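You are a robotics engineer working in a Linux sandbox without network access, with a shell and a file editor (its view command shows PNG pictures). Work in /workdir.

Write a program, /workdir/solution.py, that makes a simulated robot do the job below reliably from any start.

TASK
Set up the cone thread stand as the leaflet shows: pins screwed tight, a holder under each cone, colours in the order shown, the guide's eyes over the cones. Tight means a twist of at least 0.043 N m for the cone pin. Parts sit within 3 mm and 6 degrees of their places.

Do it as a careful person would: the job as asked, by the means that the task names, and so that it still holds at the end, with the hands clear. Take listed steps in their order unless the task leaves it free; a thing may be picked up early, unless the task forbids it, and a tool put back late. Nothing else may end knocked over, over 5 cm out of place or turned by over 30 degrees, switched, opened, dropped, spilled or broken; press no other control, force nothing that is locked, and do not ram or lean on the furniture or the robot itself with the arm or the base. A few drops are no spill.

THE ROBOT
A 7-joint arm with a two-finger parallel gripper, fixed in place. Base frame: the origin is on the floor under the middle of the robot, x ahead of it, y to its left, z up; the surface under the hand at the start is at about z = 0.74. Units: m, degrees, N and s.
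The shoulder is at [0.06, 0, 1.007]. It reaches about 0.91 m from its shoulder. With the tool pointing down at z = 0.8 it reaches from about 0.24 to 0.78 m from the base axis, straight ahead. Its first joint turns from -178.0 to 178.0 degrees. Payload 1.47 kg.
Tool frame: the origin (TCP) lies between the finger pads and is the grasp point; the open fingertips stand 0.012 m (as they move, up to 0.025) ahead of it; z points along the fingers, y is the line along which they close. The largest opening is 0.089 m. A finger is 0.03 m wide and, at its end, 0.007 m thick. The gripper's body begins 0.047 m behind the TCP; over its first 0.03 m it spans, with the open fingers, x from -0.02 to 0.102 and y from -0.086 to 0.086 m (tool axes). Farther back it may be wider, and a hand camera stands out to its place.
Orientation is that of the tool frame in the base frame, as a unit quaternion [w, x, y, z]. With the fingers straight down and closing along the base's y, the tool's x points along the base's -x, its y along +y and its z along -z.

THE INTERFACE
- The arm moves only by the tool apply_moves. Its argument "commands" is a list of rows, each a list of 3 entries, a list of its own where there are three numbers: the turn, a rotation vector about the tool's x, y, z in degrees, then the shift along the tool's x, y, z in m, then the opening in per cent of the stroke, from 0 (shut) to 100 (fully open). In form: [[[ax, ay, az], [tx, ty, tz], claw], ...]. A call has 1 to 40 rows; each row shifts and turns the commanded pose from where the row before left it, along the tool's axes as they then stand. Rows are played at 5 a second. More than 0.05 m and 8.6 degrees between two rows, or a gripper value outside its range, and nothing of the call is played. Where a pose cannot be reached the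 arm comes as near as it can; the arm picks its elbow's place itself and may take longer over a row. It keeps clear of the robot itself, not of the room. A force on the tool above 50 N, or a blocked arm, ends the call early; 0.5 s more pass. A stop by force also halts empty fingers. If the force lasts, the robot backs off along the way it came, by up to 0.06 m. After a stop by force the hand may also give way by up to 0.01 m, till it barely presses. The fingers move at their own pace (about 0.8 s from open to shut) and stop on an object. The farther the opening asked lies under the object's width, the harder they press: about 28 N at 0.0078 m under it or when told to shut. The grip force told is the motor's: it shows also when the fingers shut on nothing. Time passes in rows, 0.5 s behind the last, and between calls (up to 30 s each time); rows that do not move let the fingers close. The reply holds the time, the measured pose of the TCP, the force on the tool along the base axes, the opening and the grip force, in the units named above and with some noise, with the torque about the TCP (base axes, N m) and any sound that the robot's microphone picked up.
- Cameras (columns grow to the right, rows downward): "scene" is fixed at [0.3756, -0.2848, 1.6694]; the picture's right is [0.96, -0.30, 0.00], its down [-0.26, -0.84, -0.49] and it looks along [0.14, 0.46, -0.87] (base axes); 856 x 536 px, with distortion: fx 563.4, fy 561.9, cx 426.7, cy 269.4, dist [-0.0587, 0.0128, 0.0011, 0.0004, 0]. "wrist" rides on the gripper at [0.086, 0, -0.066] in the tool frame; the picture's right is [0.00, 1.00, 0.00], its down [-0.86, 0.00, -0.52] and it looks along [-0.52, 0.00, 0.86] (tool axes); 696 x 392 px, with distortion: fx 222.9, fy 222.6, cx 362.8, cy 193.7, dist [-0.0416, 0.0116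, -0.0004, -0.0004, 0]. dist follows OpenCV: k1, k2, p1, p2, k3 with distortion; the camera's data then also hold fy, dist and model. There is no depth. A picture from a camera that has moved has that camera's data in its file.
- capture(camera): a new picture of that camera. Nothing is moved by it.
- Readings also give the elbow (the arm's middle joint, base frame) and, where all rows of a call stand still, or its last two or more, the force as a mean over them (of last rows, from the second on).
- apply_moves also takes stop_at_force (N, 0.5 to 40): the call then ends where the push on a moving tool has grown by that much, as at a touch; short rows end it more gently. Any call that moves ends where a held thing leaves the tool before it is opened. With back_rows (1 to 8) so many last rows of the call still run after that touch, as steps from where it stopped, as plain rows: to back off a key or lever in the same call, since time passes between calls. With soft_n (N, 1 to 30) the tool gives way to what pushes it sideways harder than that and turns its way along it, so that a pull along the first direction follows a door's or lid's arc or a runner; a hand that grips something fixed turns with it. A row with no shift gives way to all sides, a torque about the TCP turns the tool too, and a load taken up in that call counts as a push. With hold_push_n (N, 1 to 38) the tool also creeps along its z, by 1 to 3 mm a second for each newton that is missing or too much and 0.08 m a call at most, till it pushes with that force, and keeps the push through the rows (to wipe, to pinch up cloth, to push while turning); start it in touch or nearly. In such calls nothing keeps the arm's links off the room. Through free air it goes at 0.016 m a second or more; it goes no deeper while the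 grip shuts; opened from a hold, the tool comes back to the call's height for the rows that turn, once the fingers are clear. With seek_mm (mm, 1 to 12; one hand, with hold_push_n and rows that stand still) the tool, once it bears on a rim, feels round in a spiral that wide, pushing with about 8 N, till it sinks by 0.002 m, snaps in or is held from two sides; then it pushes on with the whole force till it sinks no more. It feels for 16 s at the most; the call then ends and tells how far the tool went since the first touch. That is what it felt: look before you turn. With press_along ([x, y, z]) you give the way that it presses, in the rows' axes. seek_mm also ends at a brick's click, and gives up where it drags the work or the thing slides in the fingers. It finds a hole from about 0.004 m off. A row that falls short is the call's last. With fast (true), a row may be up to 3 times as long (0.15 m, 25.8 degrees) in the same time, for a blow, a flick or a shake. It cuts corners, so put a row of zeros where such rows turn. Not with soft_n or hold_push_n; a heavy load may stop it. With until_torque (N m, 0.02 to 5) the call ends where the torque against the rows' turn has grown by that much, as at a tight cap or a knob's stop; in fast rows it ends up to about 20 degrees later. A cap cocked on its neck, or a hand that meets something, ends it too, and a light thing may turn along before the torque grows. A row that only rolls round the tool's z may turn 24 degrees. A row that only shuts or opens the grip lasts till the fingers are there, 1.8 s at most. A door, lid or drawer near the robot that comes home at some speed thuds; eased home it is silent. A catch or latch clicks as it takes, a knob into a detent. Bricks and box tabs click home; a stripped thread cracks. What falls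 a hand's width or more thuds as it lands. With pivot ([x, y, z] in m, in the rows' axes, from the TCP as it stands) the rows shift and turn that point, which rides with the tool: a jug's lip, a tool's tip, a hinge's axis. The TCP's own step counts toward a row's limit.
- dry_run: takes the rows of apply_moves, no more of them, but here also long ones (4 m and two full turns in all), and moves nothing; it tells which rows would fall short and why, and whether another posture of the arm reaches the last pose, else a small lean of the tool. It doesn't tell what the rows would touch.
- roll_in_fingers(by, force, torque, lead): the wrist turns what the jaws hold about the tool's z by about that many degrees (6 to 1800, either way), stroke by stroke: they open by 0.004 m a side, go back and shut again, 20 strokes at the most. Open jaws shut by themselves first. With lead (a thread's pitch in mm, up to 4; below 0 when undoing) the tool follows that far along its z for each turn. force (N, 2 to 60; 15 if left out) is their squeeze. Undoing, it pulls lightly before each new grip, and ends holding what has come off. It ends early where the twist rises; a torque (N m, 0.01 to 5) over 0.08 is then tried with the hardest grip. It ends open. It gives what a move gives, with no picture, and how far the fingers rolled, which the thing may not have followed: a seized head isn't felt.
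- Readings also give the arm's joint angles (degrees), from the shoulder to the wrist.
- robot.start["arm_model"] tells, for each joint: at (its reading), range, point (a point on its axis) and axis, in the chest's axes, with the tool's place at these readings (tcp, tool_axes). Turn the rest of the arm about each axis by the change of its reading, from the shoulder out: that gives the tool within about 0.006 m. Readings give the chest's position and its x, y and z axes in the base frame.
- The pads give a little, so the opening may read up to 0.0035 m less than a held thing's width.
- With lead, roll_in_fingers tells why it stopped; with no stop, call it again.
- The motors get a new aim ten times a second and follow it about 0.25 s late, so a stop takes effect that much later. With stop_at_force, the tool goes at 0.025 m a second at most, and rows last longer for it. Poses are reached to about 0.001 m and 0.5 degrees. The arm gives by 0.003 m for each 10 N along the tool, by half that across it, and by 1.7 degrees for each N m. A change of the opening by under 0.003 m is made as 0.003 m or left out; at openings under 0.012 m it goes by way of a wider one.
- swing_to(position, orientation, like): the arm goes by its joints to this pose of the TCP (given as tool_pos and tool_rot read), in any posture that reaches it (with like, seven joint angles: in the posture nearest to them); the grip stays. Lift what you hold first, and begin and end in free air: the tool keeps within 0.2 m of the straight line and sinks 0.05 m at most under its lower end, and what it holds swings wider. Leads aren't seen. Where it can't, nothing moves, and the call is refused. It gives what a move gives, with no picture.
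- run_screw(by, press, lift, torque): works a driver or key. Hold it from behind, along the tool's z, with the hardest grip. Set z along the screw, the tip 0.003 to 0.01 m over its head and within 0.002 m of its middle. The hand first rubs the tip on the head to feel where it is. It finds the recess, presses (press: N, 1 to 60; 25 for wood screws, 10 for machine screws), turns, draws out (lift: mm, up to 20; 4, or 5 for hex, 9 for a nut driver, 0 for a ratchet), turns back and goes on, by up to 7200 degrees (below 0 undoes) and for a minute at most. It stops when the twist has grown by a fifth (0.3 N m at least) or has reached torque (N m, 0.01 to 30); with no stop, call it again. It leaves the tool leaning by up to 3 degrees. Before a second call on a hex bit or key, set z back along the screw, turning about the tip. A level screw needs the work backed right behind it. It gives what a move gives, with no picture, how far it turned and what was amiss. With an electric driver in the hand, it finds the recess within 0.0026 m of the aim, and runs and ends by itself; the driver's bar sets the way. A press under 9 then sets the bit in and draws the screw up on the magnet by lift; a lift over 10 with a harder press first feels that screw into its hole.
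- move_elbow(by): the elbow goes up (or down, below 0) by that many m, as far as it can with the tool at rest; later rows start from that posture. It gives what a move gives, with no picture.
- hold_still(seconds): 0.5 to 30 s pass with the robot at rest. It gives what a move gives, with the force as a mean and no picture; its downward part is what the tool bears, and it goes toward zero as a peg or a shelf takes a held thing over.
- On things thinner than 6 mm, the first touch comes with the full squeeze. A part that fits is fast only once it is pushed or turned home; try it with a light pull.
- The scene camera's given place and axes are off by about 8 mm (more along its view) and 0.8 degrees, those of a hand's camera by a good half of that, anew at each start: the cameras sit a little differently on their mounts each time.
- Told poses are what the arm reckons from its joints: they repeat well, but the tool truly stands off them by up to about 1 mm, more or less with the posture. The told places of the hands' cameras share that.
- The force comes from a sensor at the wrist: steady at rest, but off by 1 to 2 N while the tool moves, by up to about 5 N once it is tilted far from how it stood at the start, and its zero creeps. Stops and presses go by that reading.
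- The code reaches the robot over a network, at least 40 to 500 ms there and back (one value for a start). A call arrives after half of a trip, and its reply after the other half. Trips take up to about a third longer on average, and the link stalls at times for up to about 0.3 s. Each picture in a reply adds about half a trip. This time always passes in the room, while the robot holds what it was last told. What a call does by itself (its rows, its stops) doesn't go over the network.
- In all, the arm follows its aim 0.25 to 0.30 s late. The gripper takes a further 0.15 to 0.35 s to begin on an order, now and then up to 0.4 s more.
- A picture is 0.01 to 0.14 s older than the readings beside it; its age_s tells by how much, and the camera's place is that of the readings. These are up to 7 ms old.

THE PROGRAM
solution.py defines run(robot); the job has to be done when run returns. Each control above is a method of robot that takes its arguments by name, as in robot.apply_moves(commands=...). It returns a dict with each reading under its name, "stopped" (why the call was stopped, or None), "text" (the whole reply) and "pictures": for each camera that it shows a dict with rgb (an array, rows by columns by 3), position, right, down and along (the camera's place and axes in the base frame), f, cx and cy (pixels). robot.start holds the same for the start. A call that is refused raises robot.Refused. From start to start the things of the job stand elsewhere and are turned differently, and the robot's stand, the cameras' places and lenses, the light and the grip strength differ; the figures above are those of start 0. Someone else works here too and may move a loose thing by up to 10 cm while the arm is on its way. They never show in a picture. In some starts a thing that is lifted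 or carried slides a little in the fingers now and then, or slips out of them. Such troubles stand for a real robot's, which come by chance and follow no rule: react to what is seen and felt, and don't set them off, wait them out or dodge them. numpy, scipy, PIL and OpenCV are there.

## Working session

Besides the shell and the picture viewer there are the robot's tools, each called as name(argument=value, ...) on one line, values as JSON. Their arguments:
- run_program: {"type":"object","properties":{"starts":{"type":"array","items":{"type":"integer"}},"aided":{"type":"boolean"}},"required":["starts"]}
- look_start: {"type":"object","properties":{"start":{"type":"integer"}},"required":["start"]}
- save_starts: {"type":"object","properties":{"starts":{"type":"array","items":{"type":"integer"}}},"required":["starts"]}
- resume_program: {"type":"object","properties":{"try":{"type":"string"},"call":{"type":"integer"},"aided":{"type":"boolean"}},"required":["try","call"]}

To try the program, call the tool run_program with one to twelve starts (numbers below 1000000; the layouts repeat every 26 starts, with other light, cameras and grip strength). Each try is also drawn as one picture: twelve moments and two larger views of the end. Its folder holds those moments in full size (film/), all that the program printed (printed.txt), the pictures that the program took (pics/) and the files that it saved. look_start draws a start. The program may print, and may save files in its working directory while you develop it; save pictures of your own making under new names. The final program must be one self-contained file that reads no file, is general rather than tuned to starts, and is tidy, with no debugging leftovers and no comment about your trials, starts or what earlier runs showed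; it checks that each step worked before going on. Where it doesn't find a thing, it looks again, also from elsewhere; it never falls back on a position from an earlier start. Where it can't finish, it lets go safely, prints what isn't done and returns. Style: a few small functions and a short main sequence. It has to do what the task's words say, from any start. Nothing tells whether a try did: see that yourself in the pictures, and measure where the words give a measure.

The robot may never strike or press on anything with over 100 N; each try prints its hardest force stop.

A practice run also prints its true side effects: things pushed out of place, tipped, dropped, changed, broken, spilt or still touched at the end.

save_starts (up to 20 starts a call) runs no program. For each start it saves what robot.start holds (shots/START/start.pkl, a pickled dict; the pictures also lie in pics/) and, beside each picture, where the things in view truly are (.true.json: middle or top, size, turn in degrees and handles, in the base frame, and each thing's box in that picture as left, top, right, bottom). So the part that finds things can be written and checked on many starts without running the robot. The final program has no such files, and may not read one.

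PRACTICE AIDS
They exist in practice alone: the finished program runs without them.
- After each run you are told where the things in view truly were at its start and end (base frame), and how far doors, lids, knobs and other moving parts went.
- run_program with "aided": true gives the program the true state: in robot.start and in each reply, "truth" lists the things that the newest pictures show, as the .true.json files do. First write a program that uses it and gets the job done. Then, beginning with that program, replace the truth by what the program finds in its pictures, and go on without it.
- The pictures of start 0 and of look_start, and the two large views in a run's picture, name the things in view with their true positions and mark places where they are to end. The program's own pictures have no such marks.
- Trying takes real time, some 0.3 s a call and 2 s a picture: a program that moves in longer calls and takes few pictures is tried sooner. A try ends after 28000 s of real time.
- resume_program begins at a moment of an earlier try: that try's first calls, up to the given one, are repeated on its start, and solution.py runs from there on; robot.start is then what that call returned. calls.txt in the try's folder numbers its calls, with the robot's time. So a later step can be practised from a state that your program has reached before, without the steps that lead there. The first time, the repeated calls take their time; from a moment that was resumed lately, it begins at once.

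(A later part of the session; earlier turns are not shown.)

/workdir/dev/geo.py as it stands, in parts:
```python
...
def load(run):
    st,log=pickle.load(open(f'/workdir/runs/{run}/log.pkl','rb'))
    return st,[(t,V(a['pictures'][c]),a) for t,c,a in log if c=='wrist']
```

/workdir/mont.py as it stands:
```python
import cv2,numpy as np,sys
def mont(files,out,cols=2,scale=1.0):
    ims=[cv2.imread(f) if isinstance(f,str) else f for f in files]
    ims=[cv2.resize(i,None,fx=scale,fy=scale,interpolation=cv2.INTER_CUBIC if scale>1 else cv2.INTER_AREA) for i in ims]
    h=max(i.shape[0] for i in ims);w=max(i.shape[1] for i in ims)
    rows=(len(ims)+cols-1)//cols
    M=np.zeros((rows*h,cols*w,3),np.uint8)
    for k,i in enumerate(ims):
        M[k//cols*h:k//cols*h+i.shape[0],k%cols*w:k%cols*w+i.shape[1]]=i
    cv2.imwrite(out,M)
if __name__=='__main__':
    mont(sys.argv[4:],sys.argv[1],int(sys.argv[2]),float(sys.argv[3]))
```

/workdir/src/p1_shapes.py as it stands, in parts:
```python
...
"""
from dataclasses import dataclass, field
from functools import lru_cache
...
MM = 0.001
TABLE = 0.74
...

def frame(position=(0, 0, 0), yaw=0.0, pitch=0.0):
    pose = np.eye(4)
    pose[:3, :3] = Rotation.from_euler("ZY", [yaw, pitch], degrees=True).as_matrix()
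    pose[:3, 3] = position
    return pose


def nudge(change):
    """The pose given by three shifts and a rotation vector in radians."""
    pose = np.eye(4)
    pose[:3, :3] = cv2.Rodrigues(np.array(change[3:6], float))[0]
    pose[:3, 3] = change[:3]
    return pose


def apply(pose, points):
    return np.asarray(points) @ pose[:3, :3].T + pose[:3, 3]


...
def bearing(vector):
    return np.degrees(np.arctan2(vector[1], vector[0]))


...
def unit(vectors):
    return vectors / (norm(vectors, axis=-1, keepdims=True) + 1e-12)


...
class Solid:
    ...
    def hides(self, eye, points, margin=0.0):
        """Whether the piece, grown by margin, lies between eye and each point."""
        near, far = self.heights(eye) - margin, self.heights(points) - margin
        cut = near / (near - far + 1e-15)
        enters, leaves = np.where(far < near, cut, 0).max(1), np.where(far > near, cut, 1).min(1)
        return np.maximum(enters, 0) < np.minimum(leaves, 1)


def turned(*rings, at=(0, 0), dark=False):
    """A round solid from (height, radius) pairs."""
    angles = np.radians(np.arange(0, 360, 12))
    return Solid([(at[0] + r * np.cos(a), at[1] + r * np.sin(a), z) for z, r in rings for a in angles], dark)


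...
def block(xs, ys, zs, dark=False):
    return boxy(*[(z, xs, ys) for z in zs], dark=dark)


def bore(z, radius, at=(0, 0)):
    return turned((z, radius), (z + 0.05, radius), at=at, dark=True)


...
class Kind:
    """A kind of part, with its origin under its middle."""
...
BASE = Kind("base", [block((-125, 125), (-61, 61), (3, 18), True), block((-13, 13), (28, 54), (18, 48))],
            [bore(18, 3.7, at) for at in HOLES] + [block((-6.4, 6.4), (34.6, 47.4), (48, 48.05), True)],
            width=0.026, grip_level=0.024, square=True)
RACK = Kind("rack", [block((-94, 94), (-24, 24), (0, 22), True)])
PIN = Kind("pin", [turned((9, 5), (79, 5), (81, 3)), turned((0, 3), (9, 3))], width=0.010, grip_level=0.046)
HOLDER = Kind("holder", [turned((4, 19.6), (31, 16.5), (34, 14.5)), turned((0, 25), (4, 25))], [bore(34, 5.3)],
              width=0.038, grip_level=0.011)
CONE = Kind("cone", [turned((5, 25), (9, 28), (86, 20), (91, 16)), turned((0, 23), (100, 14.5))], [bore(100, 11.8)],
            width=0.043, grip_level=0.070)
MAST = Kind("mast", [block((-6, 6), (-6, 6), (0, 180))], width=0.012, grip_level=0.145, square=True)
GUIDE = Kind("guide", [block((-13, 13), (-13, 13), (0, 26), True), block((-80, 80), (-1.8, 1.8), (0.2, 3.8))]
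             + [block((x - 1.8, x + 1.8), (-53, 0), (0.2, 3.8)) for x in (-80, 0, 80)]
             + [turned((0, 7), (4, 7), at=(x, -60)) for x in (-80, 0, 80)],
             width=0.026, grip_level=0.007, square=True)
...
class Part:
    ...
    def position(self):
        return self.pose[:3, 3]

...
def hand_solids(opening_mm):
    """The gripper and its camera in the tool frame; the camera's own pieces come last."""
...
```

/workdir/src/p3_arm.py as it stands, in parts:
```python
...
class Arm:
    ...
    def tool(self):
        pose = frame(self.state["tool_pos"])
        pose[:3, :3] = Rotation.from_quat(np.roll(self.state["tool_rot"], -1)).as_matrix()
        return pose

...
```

```bash
cd /workdir && cat > src/p2_vision.py <<'E'


# ---------------------------------------------------------------- pictures

class View:
    """A picture of the hand camera; mount corrects the camera's told place."""

    def __init__(self, picture, tool, opening, mount):
        self.tool, self.opening, self.mount = tool, opening, mount
        self.told = frame(picture["position"])
        self.told[:3, :3] = Rotation.from_matrix(np.c_[picture["right"], picture["down"], picture["along"]]).as_matrix()
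        self.focal, self.centre = np.array([picture["f"], picture["fy"]]), np.array([picture["cx"], picture["cy"]])
        self.dist = picture["dist"]
        rgb = picture["rgb"].astype(np.float32)
        light = rgb.min(2)
        self.rgb = rgb / np.median(rgb[light > 0.7 * np.percentile(light, 97)], axis=0)

    @property
    def pose(self):
        return self.told @ self.mount

    @property
    def eye(self):
        return self.pose[:3, 3]

    def project(self, points):
        local = apply(inv(self.pose), points)
        x, y = np.moveaxis(local[..., :2] / np.maximum(local[..., 2:], 1e-3), -1, 0)
        k1, k2, p1, p2, k3 = self.dist
        r = np.minimum(x * x + y * y, 9)
        k = 1 + r * (k1 + r * (k2 + r * k3))
        return np.stack([x * k + 2 * p1 * x * y + p2 * (r + 2 * x * x),
                         y * k + 2 * p2 * x * y + p1 * (r + 2 * y * y)], -1) * self.focal + self.centre

    def sample(self, pixels, image=None):
        image = self.rgb if image is None else image
        return cv2.remap(image, pixels.astype(np.float32), None, cv2.INTER_CUBIC, borderMode=cv2.BORDER_REPLICATE)

    def sees(self, points, parts=(), margin=1.5 * MM):
        """Whether each point is in the picture, and hidden neither by the hand nor by the parts."""
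        pixels = self.project(points)
        seen = ((pixels > 3) & (pixels < np.array(self.rgb.shape[1::-1]) - 4)).all(1)
        screens = [(self.tool, hand_solids(round(self.opening / MM))[:-2])]
        for pose, solids in screens + [(part.pose, part.kind.solids) for part in parts]:
            eye, local = apply(inv(pose), self.eye), apply(inv(pose), points)
            for solid in solids:
                seen[seen] = ~solid.hides(eye, local[seen], margin)
        return seen


# ---------------------------------------------------------------- fitting outlines

def outline(view, part, others):
    """The part's visible outline: points and directions on the part, normals in the picture, and which are dark."""
    kind, eye, found = part.kind, apply(inv(part.pose), view.eye), []
    for solid in kind.solids + kind.marks:
        points, along, outward = solid.outline(eye, 2.5 * norm(eye - solid.corners.mean(0)) / view.focal[0])
        free = np.ones(len(points), bool)
        for other in kind.solids:
            if other is not solid:
                free &= ~other.hides(eye, points, -0.2 * MM)
        found.append(np.c_[points, along, outward, np.full(len(points), solid.dark)][free])
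    found = np.vstack(found)
    found = found[view.sees(apply(part.pose, found[:, :3]), others)]
    pixels, ahead, beside = (view.project(apply(part.pose, found[:, :3] + 0.1 * MM * way))
                             for way in (0, found[:, 3:6], found[:, 6:9]))
    normals = unit((ahead - pixels)[:, ::-1] * [1, -1])
    normals *= np.sign(((beside - pixels) * normals).sum(1))[:, None]
    return found[:, :3], pixels, normals, found[:, 9] > 0


def match_edges(view, part, others, reach):
    """For each visible outline point, the clearest edge within reach pixels across it, and its contrast."""
    points, pixels, normals, dark = outline(view, part, others)
    if not len(points):
        return points, pixels, normals, np.zeros(0)
    steps = np.arange(-reach - 1, reach + 1.1, 0.5)
    profile = view.sample(pixels[:, None] + steps[:, None] * normals[:, None])
    rise = (profile[:, 2:] - profile[:, :-2]) / np.sqrt(0.1 + np.maximum(profile[:, 1:-1].mean(2, keepdims=True), 0))
    slope = np.where(dark[:, None], rise.mean(2), norm(rise, axis=2) / np.sqrt(3))
    before, at, after = slope[:, :-2], slope[:, 1:-1], slope[:, 2:]
    peaks = np.where((at >= before) & (at > after), at, 0)
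    best = np.arange(len(points)), (peaks / (1 + (steps[2:-2] / reach) ** 2)).argmax(1)
    offset = steps[2:-2][best[1]] + np.clip(0.25 * (before - after) / (before - 2 * at + after - 1e-9), -0.3, 0.3)[best]
    return points, pixels + offset[:, None] * normals, normals, peaks[best]


def misfit(view, pose, edges):
    points, pixels, normals, _ = edges
    return ((view.project(apply(pose, points)) - pixels) * normals).sum(1)


def agreement(view, part, others=()):
    """The share of the part's visible outline that lies on an edge, and how many pixels of it are visible."""
    edges = match_edges(view, part, others, 3)
    on_edge = (abs(misfit(view, part.pose, edges)) < 1.2) & (edges[3] > 0.03)
    return on_edge.sum() / (len(on_edge) + 3), 2.5 * len(on_edge)


def adjust(place, spread, views, parts, others=(), reaches=(8, 5, 3, 2, 2)):
    """Finds the numbers, expected within spread of zero, for which place(numbers) lays the parts on their edges."""
    numbers, spread = np.zeros(len(spread)), np.array(spread)
    for reach in reaches:
        place(numbers * spread)
        matches = [(view, part, match_edges(view, part, [p for p in (*parts, *others) if p is not part], reach))
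                   for view in views for part in parts]
        trust = np.minimum(np.concatenate([edges[3] for *_, edges in matches]) / 0.08, 1) ** 2

        def misfits(trial):
            place(trial * spread)
            return np.concatenate([misfit(view, part.pose, edges) for view, part, edges in matches])

        now = misfits(numbers)
        slopes = np.transpose([(misfits(numbers + 0.01 * way) - now) / 0.01 for way in np.eye(len(spread))])
        step = np.zeros(len(spread))
        for tolerance in np.geomspace(reach, reach / 5, 6):
            weighted = slopes.T * trust / (1 + ((now + slopes @ step) / tolerance) ** 2)
            step = -np.linalg.solve(weighted @ slopes + np.eye(len(spread)), weighted @ now + numbers)
        numbers += step
    place(numbers * spread)
    return numbers * spread


def refine(view, part, spread, others=(), axes=None, **options):
    """The part, moved onto its edges by shifts and turns about axes of the size of spread (mm and degrees)."""
    part, start = replace(part), part.pose
    axes = frame(part.position) if axes is None else axes

    def place(change):
        part.pose = axes @ nudge(change) @ inv(axes) @ start

    adjust(place, np.r_[np.multiply(spread[:3], MM), np.radians(spread[3:])], [view], [part], others, **options)
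    return part
E
sed -i 's/from dataclasses import dataclass, field/from dataclasses import dataclass, field, replace/' src/p1_shapes.py
cat > dev/lib.py <<'E'
import sys,pickle,json,time,os
sys.path.insert(0,'/workdir');sys.path.insert(0,'/workdir/dev')
for _f in ('p1_shapes','p2_vision','p3_arm','p4_task'):
    _p=f'/workdir/src/{_f}.py'
    if os.path.exists(_p): exec(compile(open(_p).read(),_p,'exec'))
from mont import mont
np.set_printoptions(precision=3,suppress=True,linewidth=200)
KN={'cone stand base':BASE,'cone holder':HOLDER,'thread cone':CONE,'square mast':MAST,'cone pin':PIN,'thread guide':GUIDE}
def tool_of(s):
    p=frame(s['tool_pos']);p[:3,:3]=Rotation.from_quat(np.roll(s['tool_rot'],-1)).as_matrix();return p
def true_parts(T):
    out=[]
    for t in T:
        if t['name'] in KN:
            p=frame([*t['centre'][:2],t['foot_top_z'][0]],t['yaw'])
            if t['name']=='thread guide':p=p@frame([0,.0265,0])
            out.append(Part(KN[t['name']],p))
    m=[p for p in out if p.kind is MAST];pins=[p for p in out if p.kind is PIN]
    if m and pins and m[0].position[2]<.75:
        far=max(pins,key=lambda p:norm(p.position-m[0].position))
        out.append(Part(RACK,frame([*m[0].position[:2],TABLE],bearing(m[0].position-far.position))@frame([-.07,0,0])))
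    return out
def dataset(s):
    log,T=pickle.load(open(f'/workdir/runs/011_start{s}/log.pkl','rb'))
    return [(tag,View(p,tool_of(st),st['grip_width'],np.eye(4))) for tag,p,st in log],true_parts(T)
def draw(v,parts,scale=2,hand=False,crop=None,edges=False):
    im=np.ascontiguousarray((np.clip(v.rgb*200,0,255)).astype(np.uint8)[...,::-1]);im=cv2.resize(im,None,fx=scale,fy=scale,interpolation=cv2.INTER_CUBIC)
    def dot(u,c):
        for x,y in (u+.5)*scale-.5:
            if 0<=x<im.shape[1]-1 and 0<=y<im.shape[0]-1: cv2.circle(im,(int(round(x)),int(round(y))),0 if scale<3 else 1,c,-1)
    for p in parts:
        o=[q for q in parts if q is not p]
        dot(outline(v,p,o)[1],(0,255,0))
        if edges:
            e=match_edges(v,p,o,3);dot(e[1][e[3]>.03],(0,0,255))
    if hand:
        for s in hand_solids(round(v.opening/MM))[:-2]:
            dot(v.project(apply(v.tool,s.outline(apply(inv(v.tool),v.eye),.001)[0])),(255,0,255))
    if crop is not None:
        c,h=crop;c=(v.project(np.array(c))*scale).astype(int);h=int(h*scale)
        im=cv2.copyMakeBorder(im,h,h,h,h,0);c=np.clip(c,0,[im.shape[1]-2*h,im.shape[0]-2*h]);im=im[c[1]:c[1]+2*h,c[0]:c[0]+2*h]
    return im
E
cat > dev/v1.py <<'E'
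from lib import *
M={}
for s in (1,2,3,9,14,21):
    V,P=dataset(s);b=[p for p in P if p.kind is BASE][0];vs=[v for t,v in V if t=='calib'];t0=time.time()
    tb=b.pose.copy()
    def cal(vs,reaches):
        def place(n):
            b.pose=tb@nudge([*n[6:9],0,0,n[9]])
            for v in vs:v.mount=nudge(n)
        return adjust(place,[.006]*3+[.015]*3+[.005,.005,.002,.03],vs,[b],[p for p in P if p is not b],reaches)
    n=cal(vs,(14,10,6,4,3,2,2));M[s]=n[:6]
    print(s,n[:3]*1e3,np.degrees(n[3:6]),n[6:9]*1e3,np.degrees(n[9]).round(2),[round(agreement(v,b,[p for p in P if p is not b])[0],2) for v in vs],round(time.time()-t0,1))
    for k in range(4):
        n=cal(vs[:k]+vs[k+1:],(14,10,6,4,3,2,2));print('    ',n[:3]*1e3,np.degrees(n[3:6]),n[6:9]*1e3)
pickle.dump(M,open('/workdir/tmp/mounts.pkl','wb'))
ims=[]
for s in(1,14):
    V,P=dataset(s)
    for t,v in V:v.mount=nudge(M[s])
    ims+=[draw(V[i][1],P,1.4,hand=True) for i in(1,5)]
mont(ims,'/workdir/tmp/a.png',2)
E
python3 dev/v1.py
```

```text
1 [ -0.855   1.78  -10.105] [-0.285 -0.13  -0.274] [ 0.964  0.135 -1.02 ] -0.45 [np.float64(0.95), np.float64(0.95), np.float64(0.98), np.float64(0.95)] 0.3
     [-1.317  2.026 -9.944] [-0.236 -0.06  -0.132] [ 0.825  0.161 -1.053]
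     [ -0.786   1.701 -10.307] [-0.3   -0.157 -0.272] [ 1.072  0.186 -1.018]
     [-0.508  1.888 -9.92 ] [-0.26  -0.179 -0.325] [ 0.961  0.108 -1.01 ]
     [ -1.295   1.774 -10.115] [-0.291 -0.086 -0.194] [ 0.989  0.072 -1.07 ]
2 [-0.376 -3.727 -9.754] [ 0.032  0.116 -0.038] [ 1.288  0.335 -0.757] -0.25 [np.float64(0.92), np.float64(0.91), np.float64(0.91), np.float64(0.9)] 0.3
     [ 0.248 -4.072 -9.777] [-0.01   0.025 -0.078] [ 1.392  0.244 -0.761]
     [ 0.002 -3.085 -9.756] [ 0.13   0.04  -0.041] [ 1.22   0.29  -0.722]
     [ -0.659  -4.409 -10.092] [-0.099  0.156 -0.004] [ 1.219  0.325 -0.702]
     [-0.303 -3.164 -9.433] [ 0.133  0.11  -0.06 ] [ 1.319  0.407 -0.811]
3 [1.163 0.985 6.518] [-0.664  0.06  -0.067] [0.522 1.347 0.485] -0.16 [np.float64(0.88), np.float64(0.88), np.float64(0.95), np.float64(0.99)] 0.3
     [0.849 0.982 6.391] [-0.677  0.094 -0.016] [0.502 1.292 0.561]
     [0.871 1.703 6.601] [-0.558  0.118 -0.01 ] [0.437 1.452 0.581]
     [2.025 0.586 6.241] [-0.74  -0.073 -0.171] [0.692 1.285 0.503]
     [1.257 1.26  6.754] [-0.598  0.049 -0.124] [0.429 1.353 0.465]
9 [-1.439 -6.23  -3.771] [-0.49   0.036 -0.084] [-1.347 -0.394 -0.037] -0.22 [np.float64(0.79), np.float64(0.78), np.float64(0.89), np.float64(0.81)] 0.3
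     [-1.539 -5.739 -3.647] [-0.41   0.041 -0.008] [-1.359 -0.324 -0.023]
     [-0.672 -6.545 -4.016] [-0.548 -0.085 -0.132] [-1.284 -0.422  0.006]
     [-1.151 -6.065 -3.765] [-0.468 -0.011 -0.134] [-1.374 -0.421 -0.032]
     [-1.674 -5.644 -3.618] [-0.368  0.057 -0.017] [-1.406 -0.426 -0.063]
14 [ 5.347  1.838 -3.896] [ 0.217 -0.022 -0.205] [ 1.034  0.529 -0.331] 0.09 [np.float64(0.91), np.float64(0.97), np.float64(0.97), np.float64(0.96)] 0.3
     [ 5.205  2.125 -3.778] [ 0.258  0.002 -0.174] [ 0.979  0.607 -0.406]
     [ 5.459  1.428 -4.115] [ 0.14  -0.039 -0.234] [ 1.096  0.534 -0.374]
     [ 5.054  1.975 -3.72 ] [ 0.25   0.034 -0.162] [ 1.106  0.512 -0.385]
     [ 4.488  1.907 -3.807] [ 0.251  0.084 -0.086] [ 0.938  0.438 -0.424]
21 [-0.702  6.175  5.132] [-0.269  0.1   -0.143] [ 1.541 -1.531 -0.257] 0.06 [np.float64(0.99), np.float64(0.95), np.float64(0.91), np.float64(0.95)] 0.3
     [-0.659  6.247  4.886] [-0.263  0.071 -0.092] [ 1.538 -1.461 -0.095]
     [-0.606  6.663  5.104] [-0.182  0.067 -0.121] [ 1.479 -1.55  -0.21 ]
     [-0.156  6.296  5.055] [-0.275 -0.031 -0.106] [ 1.68  -1.496 -0.025]
     [0.044 5.396 4.634] [-0.456 -0.038 -0.058] [ 1.439 -1.642  0.164]
```

View /workdir/tmp/a.png

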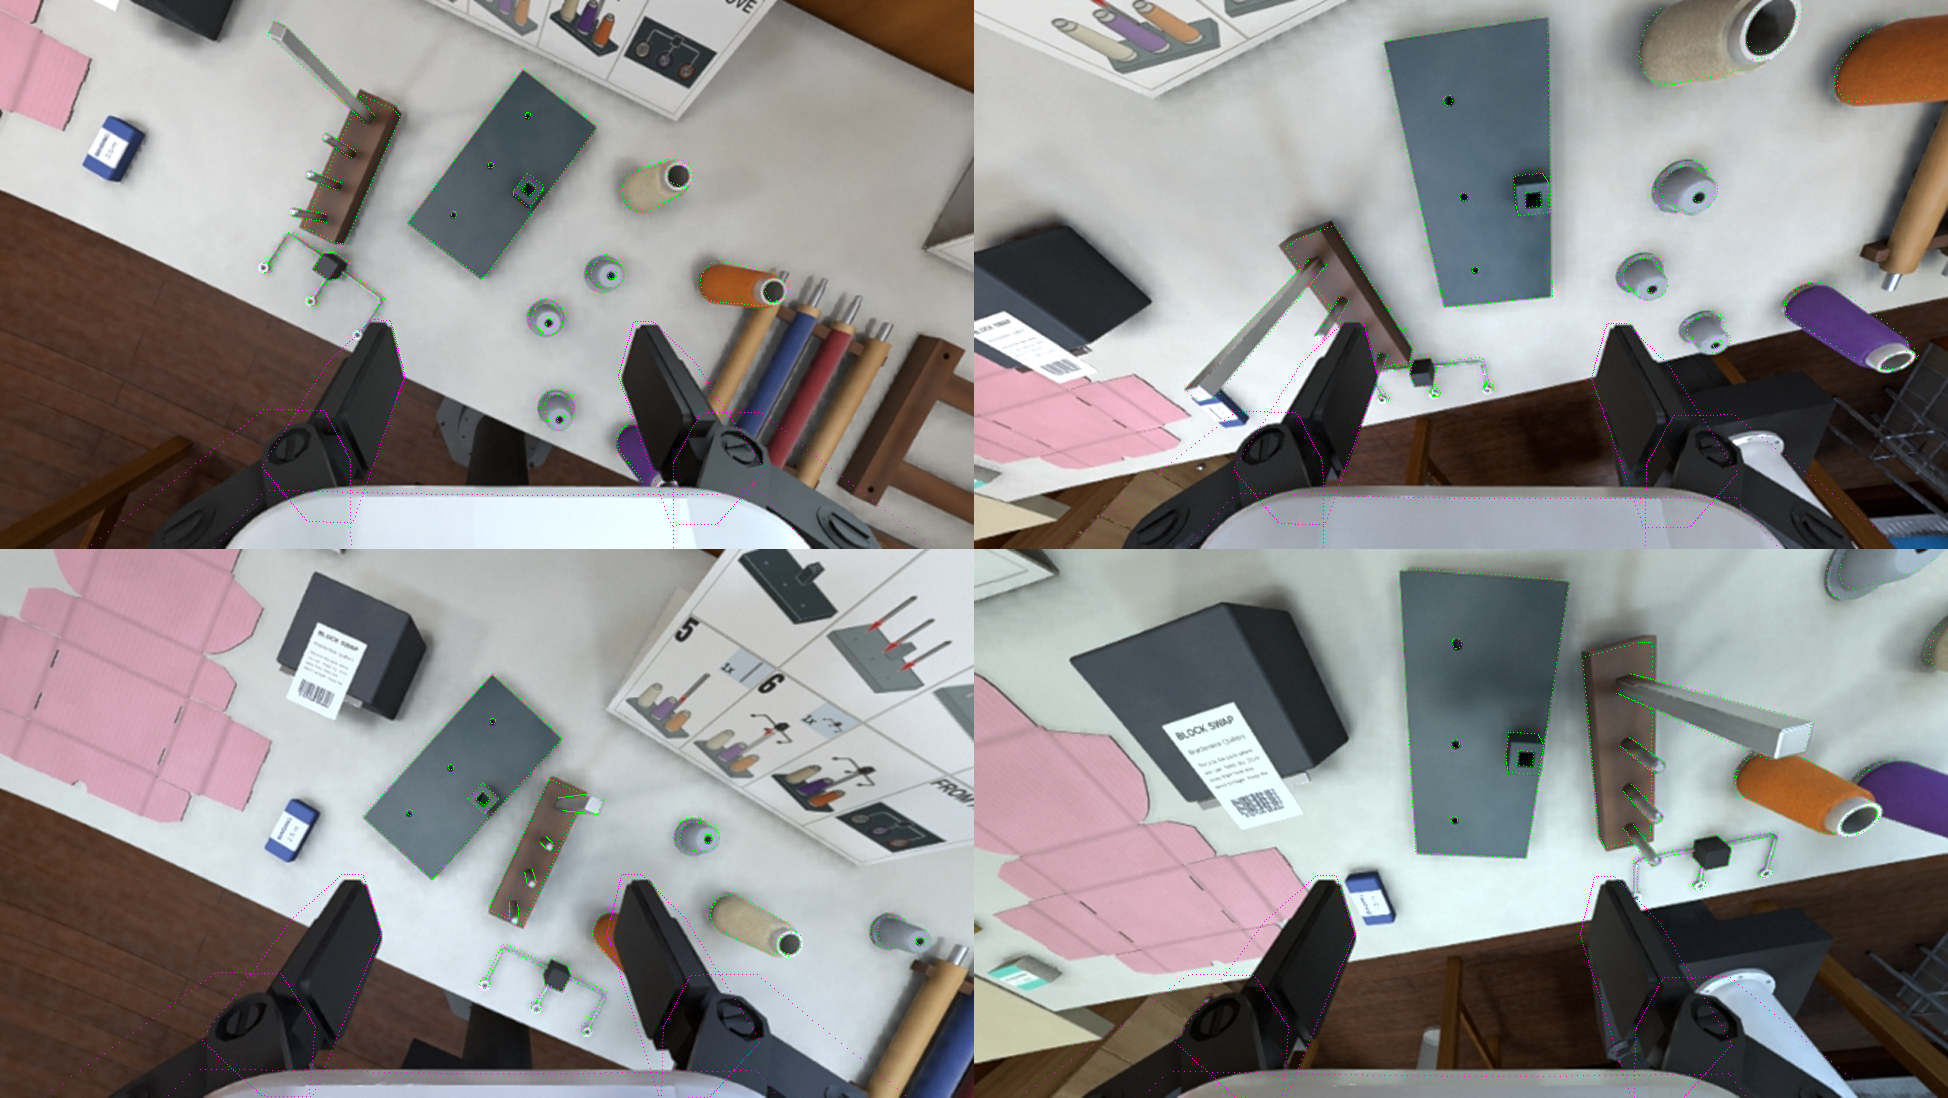

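```bash
cd /workdir && cat > dev/v2.py <<'E'
from lib import *
M=pickle.load(open('/workdir/tmp/mounts.pkl','rb'));ims={}
for s in (1,2,3,9,14,21):
    V,P=dataset(s);out=[]
    for t,v in V:
        v.mount=nudge(M[s])
        k={'holder':HOLDER,'cone':CONE,'mast':MAST,'pin':PIN,'guide':GUIDE}.get(t)
        if not k:continue
        p=min([p for p in P if p.kind is k],key=lambda p:norm(p.position[:2]-v.tool[:2,3]))
        o=[q for q in P if q is not p]
        q=refine(v,p,[5,5,.5,0,0,3*k.square],o);a=agreement(v,q,o)
        out.append(f"{t} {np.round((q.position-p.position)*1e3,1)} {a[0]:.2f}")
        h={'holder':40,'cone':70,'mast':70,'pin':50,'guide':110}[t]
        im=draw(v,[q],200/h,crop=(q.position+[0,0,k.height*(.85 if k is MAST else .5)],h));ims.setdefault(t,[]).append(im)
    print(s,' | '.join(out))
mont(ims['holder'][:15:3]+ims['cone'][:15:3]+ims['guide'][:5]+ims['mast'][:3]+ims['pin'][:2],'/workdir/tmp/a.png',5)
E
python3 dev/v2.py
```

```text
1 holder [-0.2  1.8  0.1] 0.74 | cone [-1.  -0.3  0. ] 0.77 | holder [-0.6  1.7  0.1] 0.75 | cone [-1.6 -0.6  0.1] 0.98 | holder [-0.4  1.3  0.1] 0.80 | cone [-1.2  0.3 -0. ] 0.98 | mast [-0.1 -0.4 -0.1] 0.80 | pin [-0.4  2.3  0. ] 0.91 | guide [-1.8 -0.2 -0.2] 0.72
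2 holder [-0.9  1.1  0.1] 0.55 | cone [-1.2 -0.2  0. ] 0.75 | holder [-1.3  1.6  0.1] 0.57 | cone [-1.8 -0.7  0.1] 0.92 | holder [-0.3  0.3  0.1] 0.70 | cone [-1.6 -1.1 -0.1] 0.93 | mast [-0.8  0.6 -0.1] 0.89 | pin [-0.1  0.3  0. ] 0.87 | guide [-1.   0.4  0. ] 0.68
3 holder [ 0.7 -0.5  0.1] 0.61 | cone [ 0.2 -0.8  0.3] 0.82 | holder [0.8 0.5 0.2] 0.69 | cone [ 0.7 -0.7  0.4] 0.95 | holder [1.  0.2 0.2] 0.74 | cone [-0.2 -0.1  0.4] 0.92 | mast [ 0.3  0.1 -0.1] 0.90 | pin [ 0.8  0.5 -0. ] 0.93 | guide [-0.1 -1.1 -0.1] 0.53
9 holder [0.6 1.6 0.1] 0.76 | cone [-1.2  1.7 -0. ] 0.15 | holder [0.9 1.3 0.1] 0.67 | cone [ 0.5 -0.4  0. ] 0.96 | holder [1.6 0.4 0.1] 0.58 | cone [-0.1 -0.6  0.1] 0.95 | mast [-0.5  1.3 -0.2] 0.92 | pin [ 1.3  1.4 -0. ] 0.89 | guide [-0.1  0.1 -0.2] 0.53
14 holder [-0.7 -0.8  0.2] 0.77 | cone [-1.4 -1.7 -0. ] 0.86 | holder [-1.2 -1.5  0.3] 0.79 | cone [-1.3 -1.2  0.1] 0.94 | holder [-0.6 -0.8  0.1] 0.62 | cone [-1.3 -1.6  0.1] 0.95 | mast [-1.3 -1.7 -0.1] 0.82 | pin [-0.   0.3 -0. ] 0.91 | guide [-1.  -1.2 -0.2] 0.56
21 holder [0.7 0.6 0.2] 0.73 | cone [-0.7 -1.5  0.4] 0.86 | holder [ 0.9 -0.5  0.2] 0.63 | cone [-0.3 -0.7  0.4] 0.96 | holder [ 0.7 -0.9  0.1] 0.66 | cone [-0.3 -1.3  0.5] 0.90 | mast [ 0.2 -0.3 -0. ] 0.85 | pin [1.  0.3 0. ] 0.94 | guide [-1.  -1.1 -0. ] 0.63
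```

View /workdir/tmp/a.png

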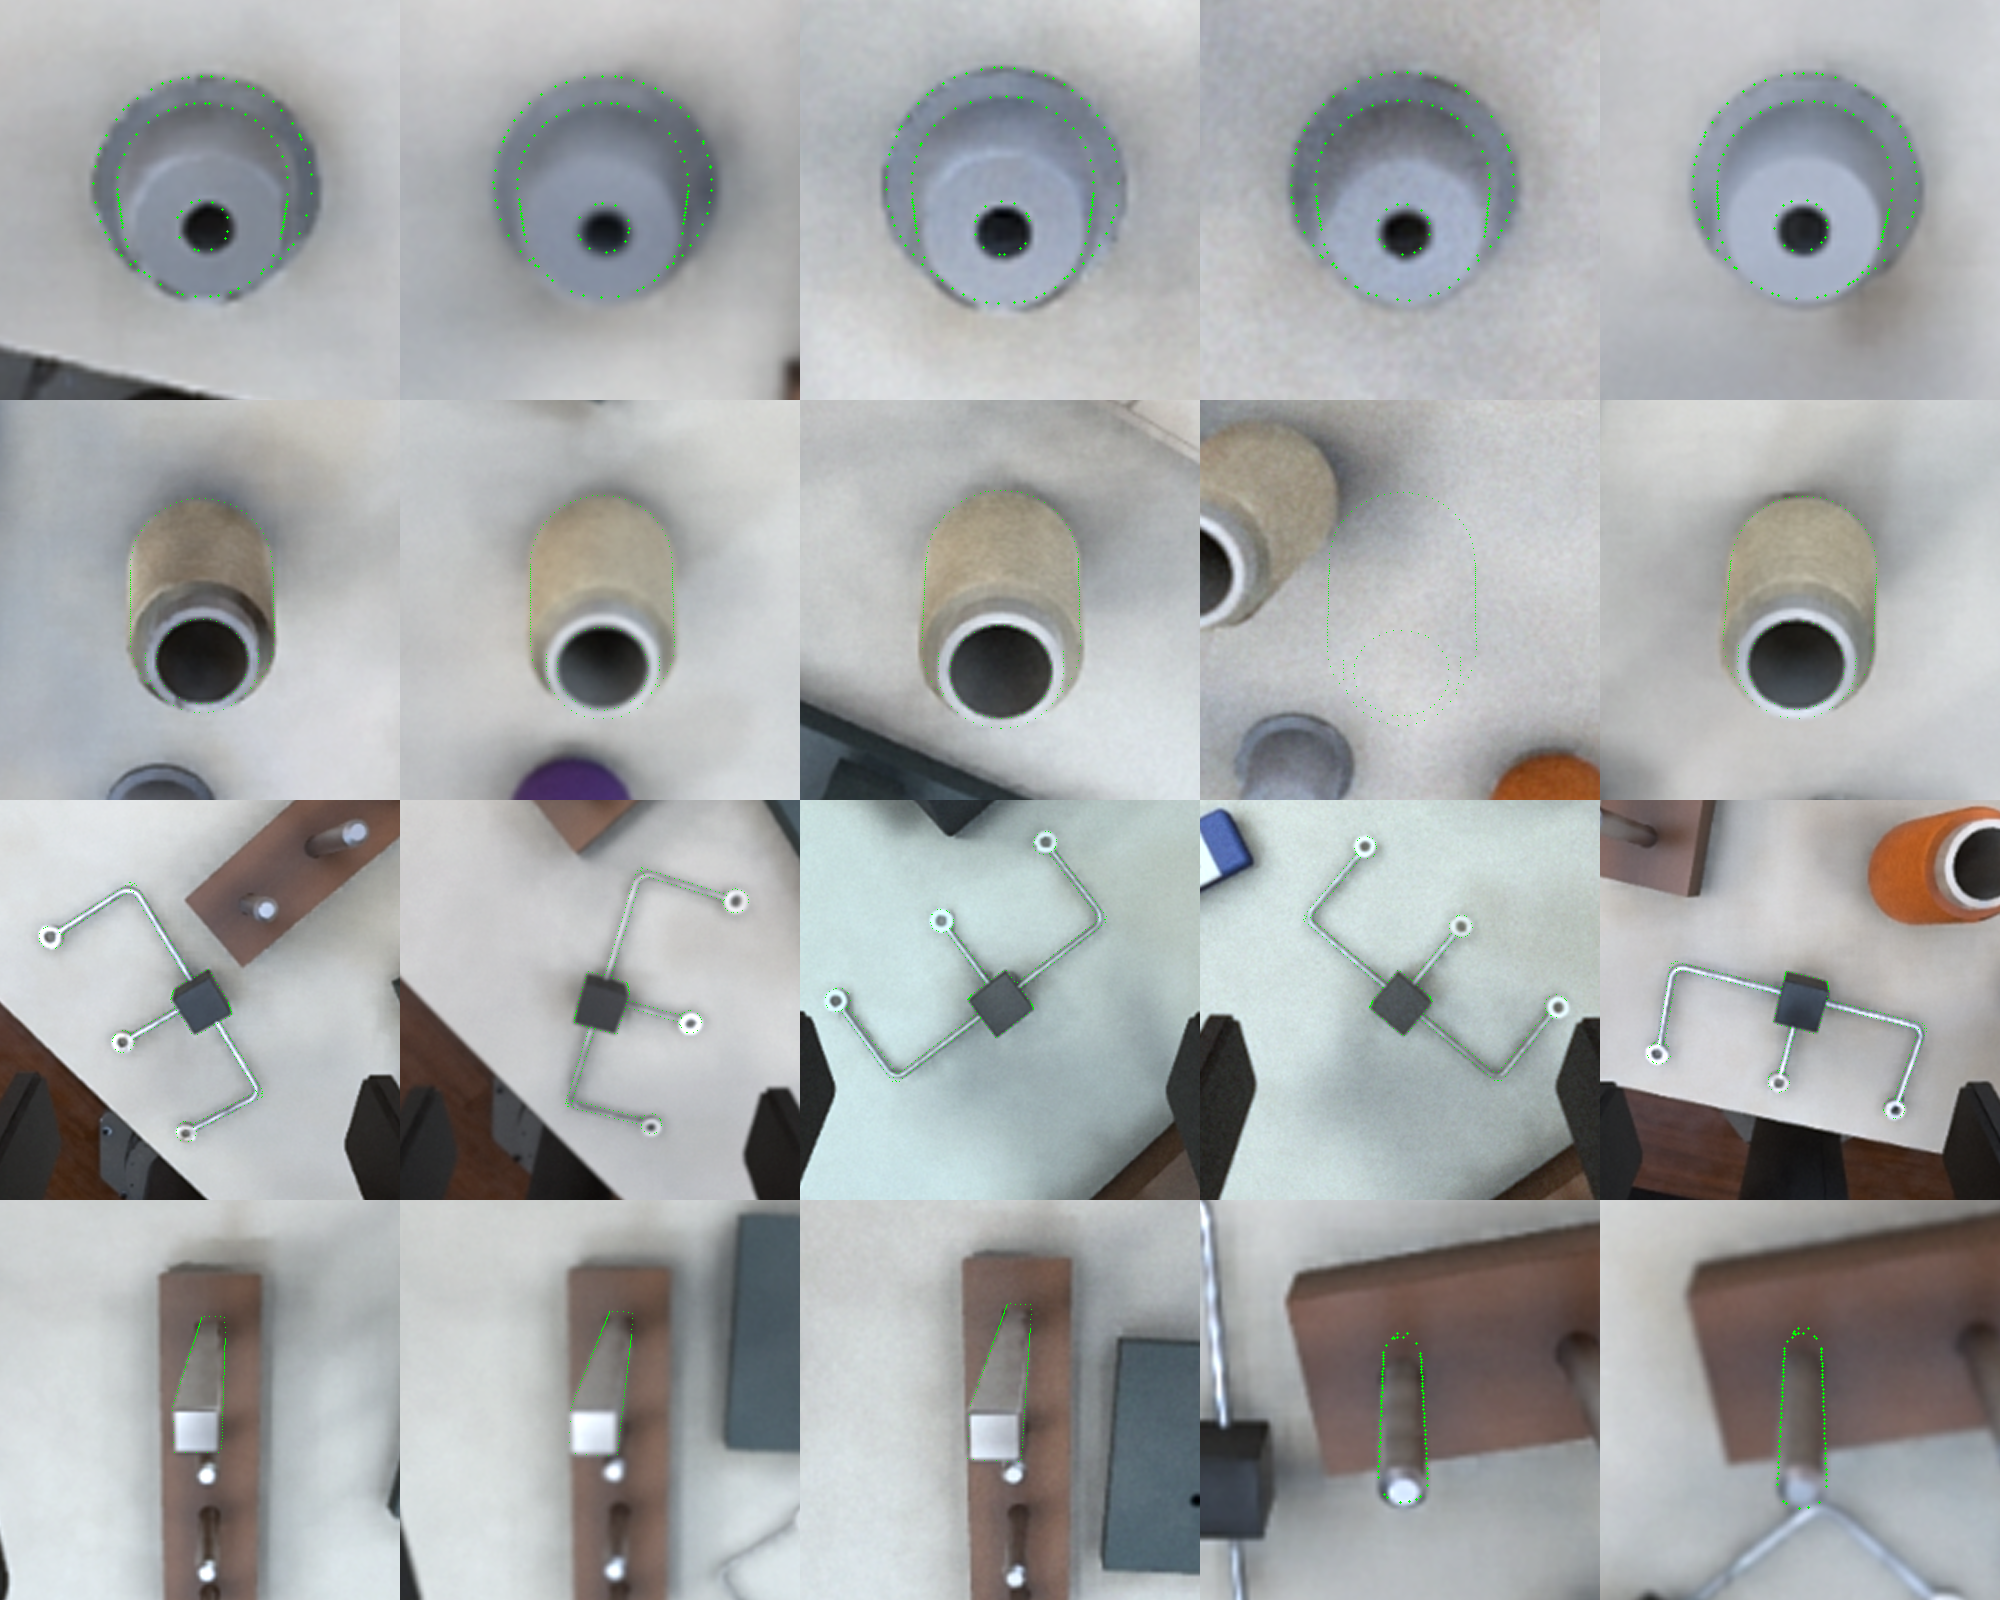

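```bash
cd /workdir && cat > dev/v3.py <<'E'
from lib import *
M=pickle.load(open('/workdir/tmp/mounts.pkl','rb'));D=[]
for s in (1,2,3,14,21):
    V,P=dataset(s)
    for t,v in V:v.mount=nudge(M[s]);D.append((v,P))
def fitshape(kind,make,x0,maxd,n=40):
    obs=[]
    for v,P in D:
        for p in P:
            o=[q for q in P if q is not p and norm(q.position-p.position)<.25]
            if p.kind is kind and norm(p.position-v.eye)<maxd and v.sees(apply(p.pose,kind.cloud),[] if kind in(PIN,MAST,RACK) else o).mean()>.9: obs.append([v,p,o])
    obs=obs[::max(1,len(obs)//n)];x=np.array(x0,float)
    for it in range(5):
        k=make(*x);A=[];B=[];W=[];ag=[]
        ks=[make(*(x+.2*e)) for e in np.eye(len(x))]
        for ob in obs:
            v,p,o=ob;q=refine(v,Part(k,p.pose),[3,3,.3,0,0,2*kind.square+2*(kind is RACK)],o,reaches=(4,2,2));ob[1]=q
            pts,px,nn,c=match_edges(v,q,o,2);r=misfit(v,q.pose,(pts,px,nn,c));ag.append(agreement(v,q,o)[0]);u=v.project(apply(q.pose,pts));J=[]
            for k2 in ks:
                eye=apply(inv(q.pose),v.eye);u2=v.project(apply(q.pose,np.vstack([s.outline(eye,.0002)[0] for s in k2.solids+k2.marks])))
                j=norm(u[:,None]-u2[None],axis=2).argmin(1);J.append(((u2[j]-u)*nn).sum(1)/.2)
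            J=np.array(J).T;w=np.minimum(c/.08,1)/np.sqrt(1+(r/.5)**2)
            G=np.array([(misfit(v,q.pose@frame(e*1e-4),(pts,px,nn,c))-r)/.1 for e in np.eye(3)[:2]]).T*w[:,None]
            Pj=np.eye(len(r))-G@np.linalg.pinv(G);A.append(Pj@(J*w[:,None]));B.append(Pj@(r*w))
        A=np.vstack(A);B=np.concatenate(B);x-=np.linalg.solve(A.T@A+5*np.eye(len(x)),A.T@B);print(kind.name,len(obs),x.round(2),np.mean(ag).round(3))
w=sys.argv[1]
if w=='a':
  fitshape(HOLDER,lambda a,b,c,d,e,f,g:Kind('h',[turned((4,a),(b,c),(g,d)),turned((0,e),(4,e))],[bore(g,f)]),[19.6,32,16.5,15.5,25,5.3,34],.26)
  fitshape(PIN,lambda a,b,c,d:Kind('p',[turned((9,a),(b,a),(c,d)),turned((0,3),(9,3))]),[5,79,81,3],.24)
  fitshape(RACK,lambda a,b,c,d:Kind('r',[block((-a,b),(-c,c),(0,d),True)]),[94,94,24,22],.42,20)
else:
  fitshape(CONE,lambda a,b,c,d,e,f,g,h,i,j:Kind('c',[turned((5,a),(b,c),(d,e),(f,g)),turned((0,23),(j,h))],[bore(j,i)]),[25,9,28,86,20,91,16,14.5,11.8,100],.26,20)
  fitshape(MAST,lambda a,b:Kind('m',[block((-a,a),(-a,a),(0,b))]),[6,180],.36,20)
E
python3 dev/v3.py a > tmp/oa.txt & python3 dev/v3.py b > tmp/ob.txt; wait; cat tmp/oa.txt tmp/ob.txt
```

```text
holder 16 [19.82 32.25 16.32 15.5  25.36  5.07 34.53] 0.688
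holder 16 [20.03 32.49 16.04 15.44 25.68  4.92 34.8 ] 0.764
holder 16 [20.2  32.54 15.8  15.4  25.91  4.86 34.77] 0.806
holder 16 [20.32 32.52 15.56 15.29 26.02  4.82 34.74] 0.813
holder 16 [20.38 32.52 15.21 15.2  26.08  4.83 34.67] 0.806
pin 4 [ 5.04 79.01 81.    3.  ] 0.861
pin 4 [ 5.05 79.01 81.    3.  ] 0.862
pin 4 [ 5.07 79.   81.    3.  ] 0.85
pin 4 [ 5.07 79.   81.    3.01] 0.83
pin 4 [ 5.07 79.01 81.    3.01] 0.843
rack 25 [94.07 94.08 24.5  22.42] 0.557
rack 25 [94.05 94.05 25.1  23.38] 0.632
rack 25 [93.93 93.98 25.14 24.54] 0.792
rack 25 [93.95 93.97 25.07 25.14] 0.836
rack 25 [94.02 94.07 25.02 25.36] 0.838
cone 20 [24.96  9.84 27.95 85.57 20.48 90.96 15.94 14.68 11.75 99.78] 0.893
cone 20 [24.95 10.18 27.93 85.54 20.66 90.93 15.93 14.75 11.75 99.62] 0.916
cone 20 [24.97 10.3  27.94 85.71 20.71 90.94 15.95 14.79 11.75 99.44] 0.922
cone 20 [24.97 10.22 27.97 85.84 20.72 90.94 15.97 14.81 11.76 99.27] 0.922
cone 20 [25.05 10.21 27.99 86.16 20.68 91.01 15.99 14.81 11.77 99.17] 0.924
mast 16 [  5.85 179.96] 0.837
mast 16 [  5.79 179.98] 0.873
mast 16 [  5.76 180.  ] 0.873
mast 16 [  5.74 180.01] 0.877
mast 16 [  5.73 180.02] 0.882
```

```bash
cd /workdir && python3 - <<'E'
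import re
s=open('src/p2_vision.py').read()
s=s.replace("""    rise = (profile[:, 2:] - profile[:, :-2]) / np.sqrt(0.1 + np.maximum(profile[:, 1:-1].mean(2, keepdims=True), 0))
""","""    rise = (profile[:, 2:] - profile[:, :-2]) / np.sqrt(0.1 + profile.mean((1, 2), keepdims=True))
""")
open('src/p2_vision.py','w').write(s)
s=open('dev/v3.py').read()
s=s[:s.index("w=sys.argv[1]")]+'''w=sys.argv[1]
if w=='a':
  fitshape(HOLDER,lambda a,d,e,f,g:Kind('h',[turned((4,a),(g,d)),turned((0,e),(4,e))],[bore(g,f),turned((g,d),(g+.05,d))]),[20.4,15.3,26,5,34.3],.26)
  fitshape(PIN,lambda a,b,c,d:Kind('p',[turned((9,a),(b,a),(c,d)),turned((0,3),(9,3))],[turned((c,d),(c+.05,d))]),[5,79.5,81,3.5],.3)
  fitshape(RACK,lambda a,b,c,d:Kind('r',[block((-a,b),(-c,c),(0,d),True)]),[94,94,25,25],.42,20)
else:
  fitshape(CONE,lambda a,b,c,d,e,f,g,h,i,j:Kind('c',[turned((5,a),(b,c),(d,e),(f,g)),turned((0,23),(j,h))],[bore(j,i)]),[25,10,28,86,20.7,91,16,14.8,11.8,100],.26,20)
  fitshape(BASE,lambda a,b,c,d,e,f,g,h,i,j,k:Kind('b',[block((-a,a),(-b,b),(c,18),True),block((-d,d),(e-d,e+d),(18,f))],[bore(18,g,(x*h,i)) for x in(-1,0,1)]+[block((-j,j),(e-j,e+j),(f,f+.05),True),block((-k,k),(e-k,e+k),(f,f+.05))],square=True),[125,61,3,13,41,48,3.7,80,-19,6.4,13],.33,24)
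'''
open('dev/v3.py','w').write(s)
E
python3 dev/v1.py | grep -v '^ '; python3 dev/v3.py a > tmp/oa.txt & python3 dev/v3.py b > tmp/ob.txt; wait; cat tmp/oa.txt tmp/ob.txt | awk 'NR%5==0||NR%5==2'
```

```text
1 [-0.985  2.136 -9.68 ] [-0.199 -0.105 -0.276] [ 0.963  0.127 -0.999] -0.43 [np.float64(0.94), np.float64(0.94), np.float64(0.98), np.float64(0.94)] 0.3
2 [-0.253 -3.774 -9.379] [ 0.049  0.099 -0.06 ] [ 1.289  0.327 -0.708] -0.24 [np.float64(0.94), np.float64(0.95), np.float64(0.96), np.float64(0.93)] 0.3
3 [1.292 1.296 6.878] [-0.583  0.033 -0.048] [0.504 1.35  0.485] -0.19 [np.float64(0.89), np.float64(0.88), np.float64(0.95), np.float64(0.99)] 0.3
9 [-1.462 -6.197 -3.484] [-0.461  0.038 -0.07 ] [-1.35  -0.353  0.001] -0.21 [np.float64(0.8), np.float64(0.79), np.float64(0.88), np.float64(0.81)] 0.3
14 [ 5.077  1.96  -3.537] [ 0.263  0.027 -0.21 ] [ 1.032  0.524 -0.332] 0.13 [np.float64(0.92), np.float64(0.97), np.float64(0.96), np.float64(0.96)] 0.3
21 [-0.629  6.357  5.551] [-0.206  0.092 -0.157] [ 1.511 -1.51  -0.25 ] 0.08 [np.float64(0.98), np.float64(0.96), np.float64(0.92), np.float64(0.96)] 0.3
holder 17 [20.39 15.21 26.11  5.08 34.27] 0.797
holder 17 [20.39 15.2  26.13  5.09 34.31] 0.801
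pin 25 [ 5.01 78.96 81.59  3.12] 0.805
pin 25 [ 5.01 78.73 81.91  3.07] 0.817
rack 25 [94.09 94.16 25.06 25.53] 0.834
rack 25 [94.49 94.65 25.05 25.62] 0.833
cone 20 [25.03 10.43 27.98 86.29 20.74 91.05 16.07 14.74 11.88 99.43] 0.92
cone 20 [25.08 10.48 28.01 86.91 20.65 91.02 16.06 14.75 11.9  99.21] 0.917
base 23 [124.98  60.92   3.4   13.54  41.1   48.16   3.34  80.07 -18.97   6.28  13.69] 0.943
base 23 [125.    60.91   3.6   13.68  41.15  48.     3.32  80.08 -18.97   6.28  13.74] 0.94
```

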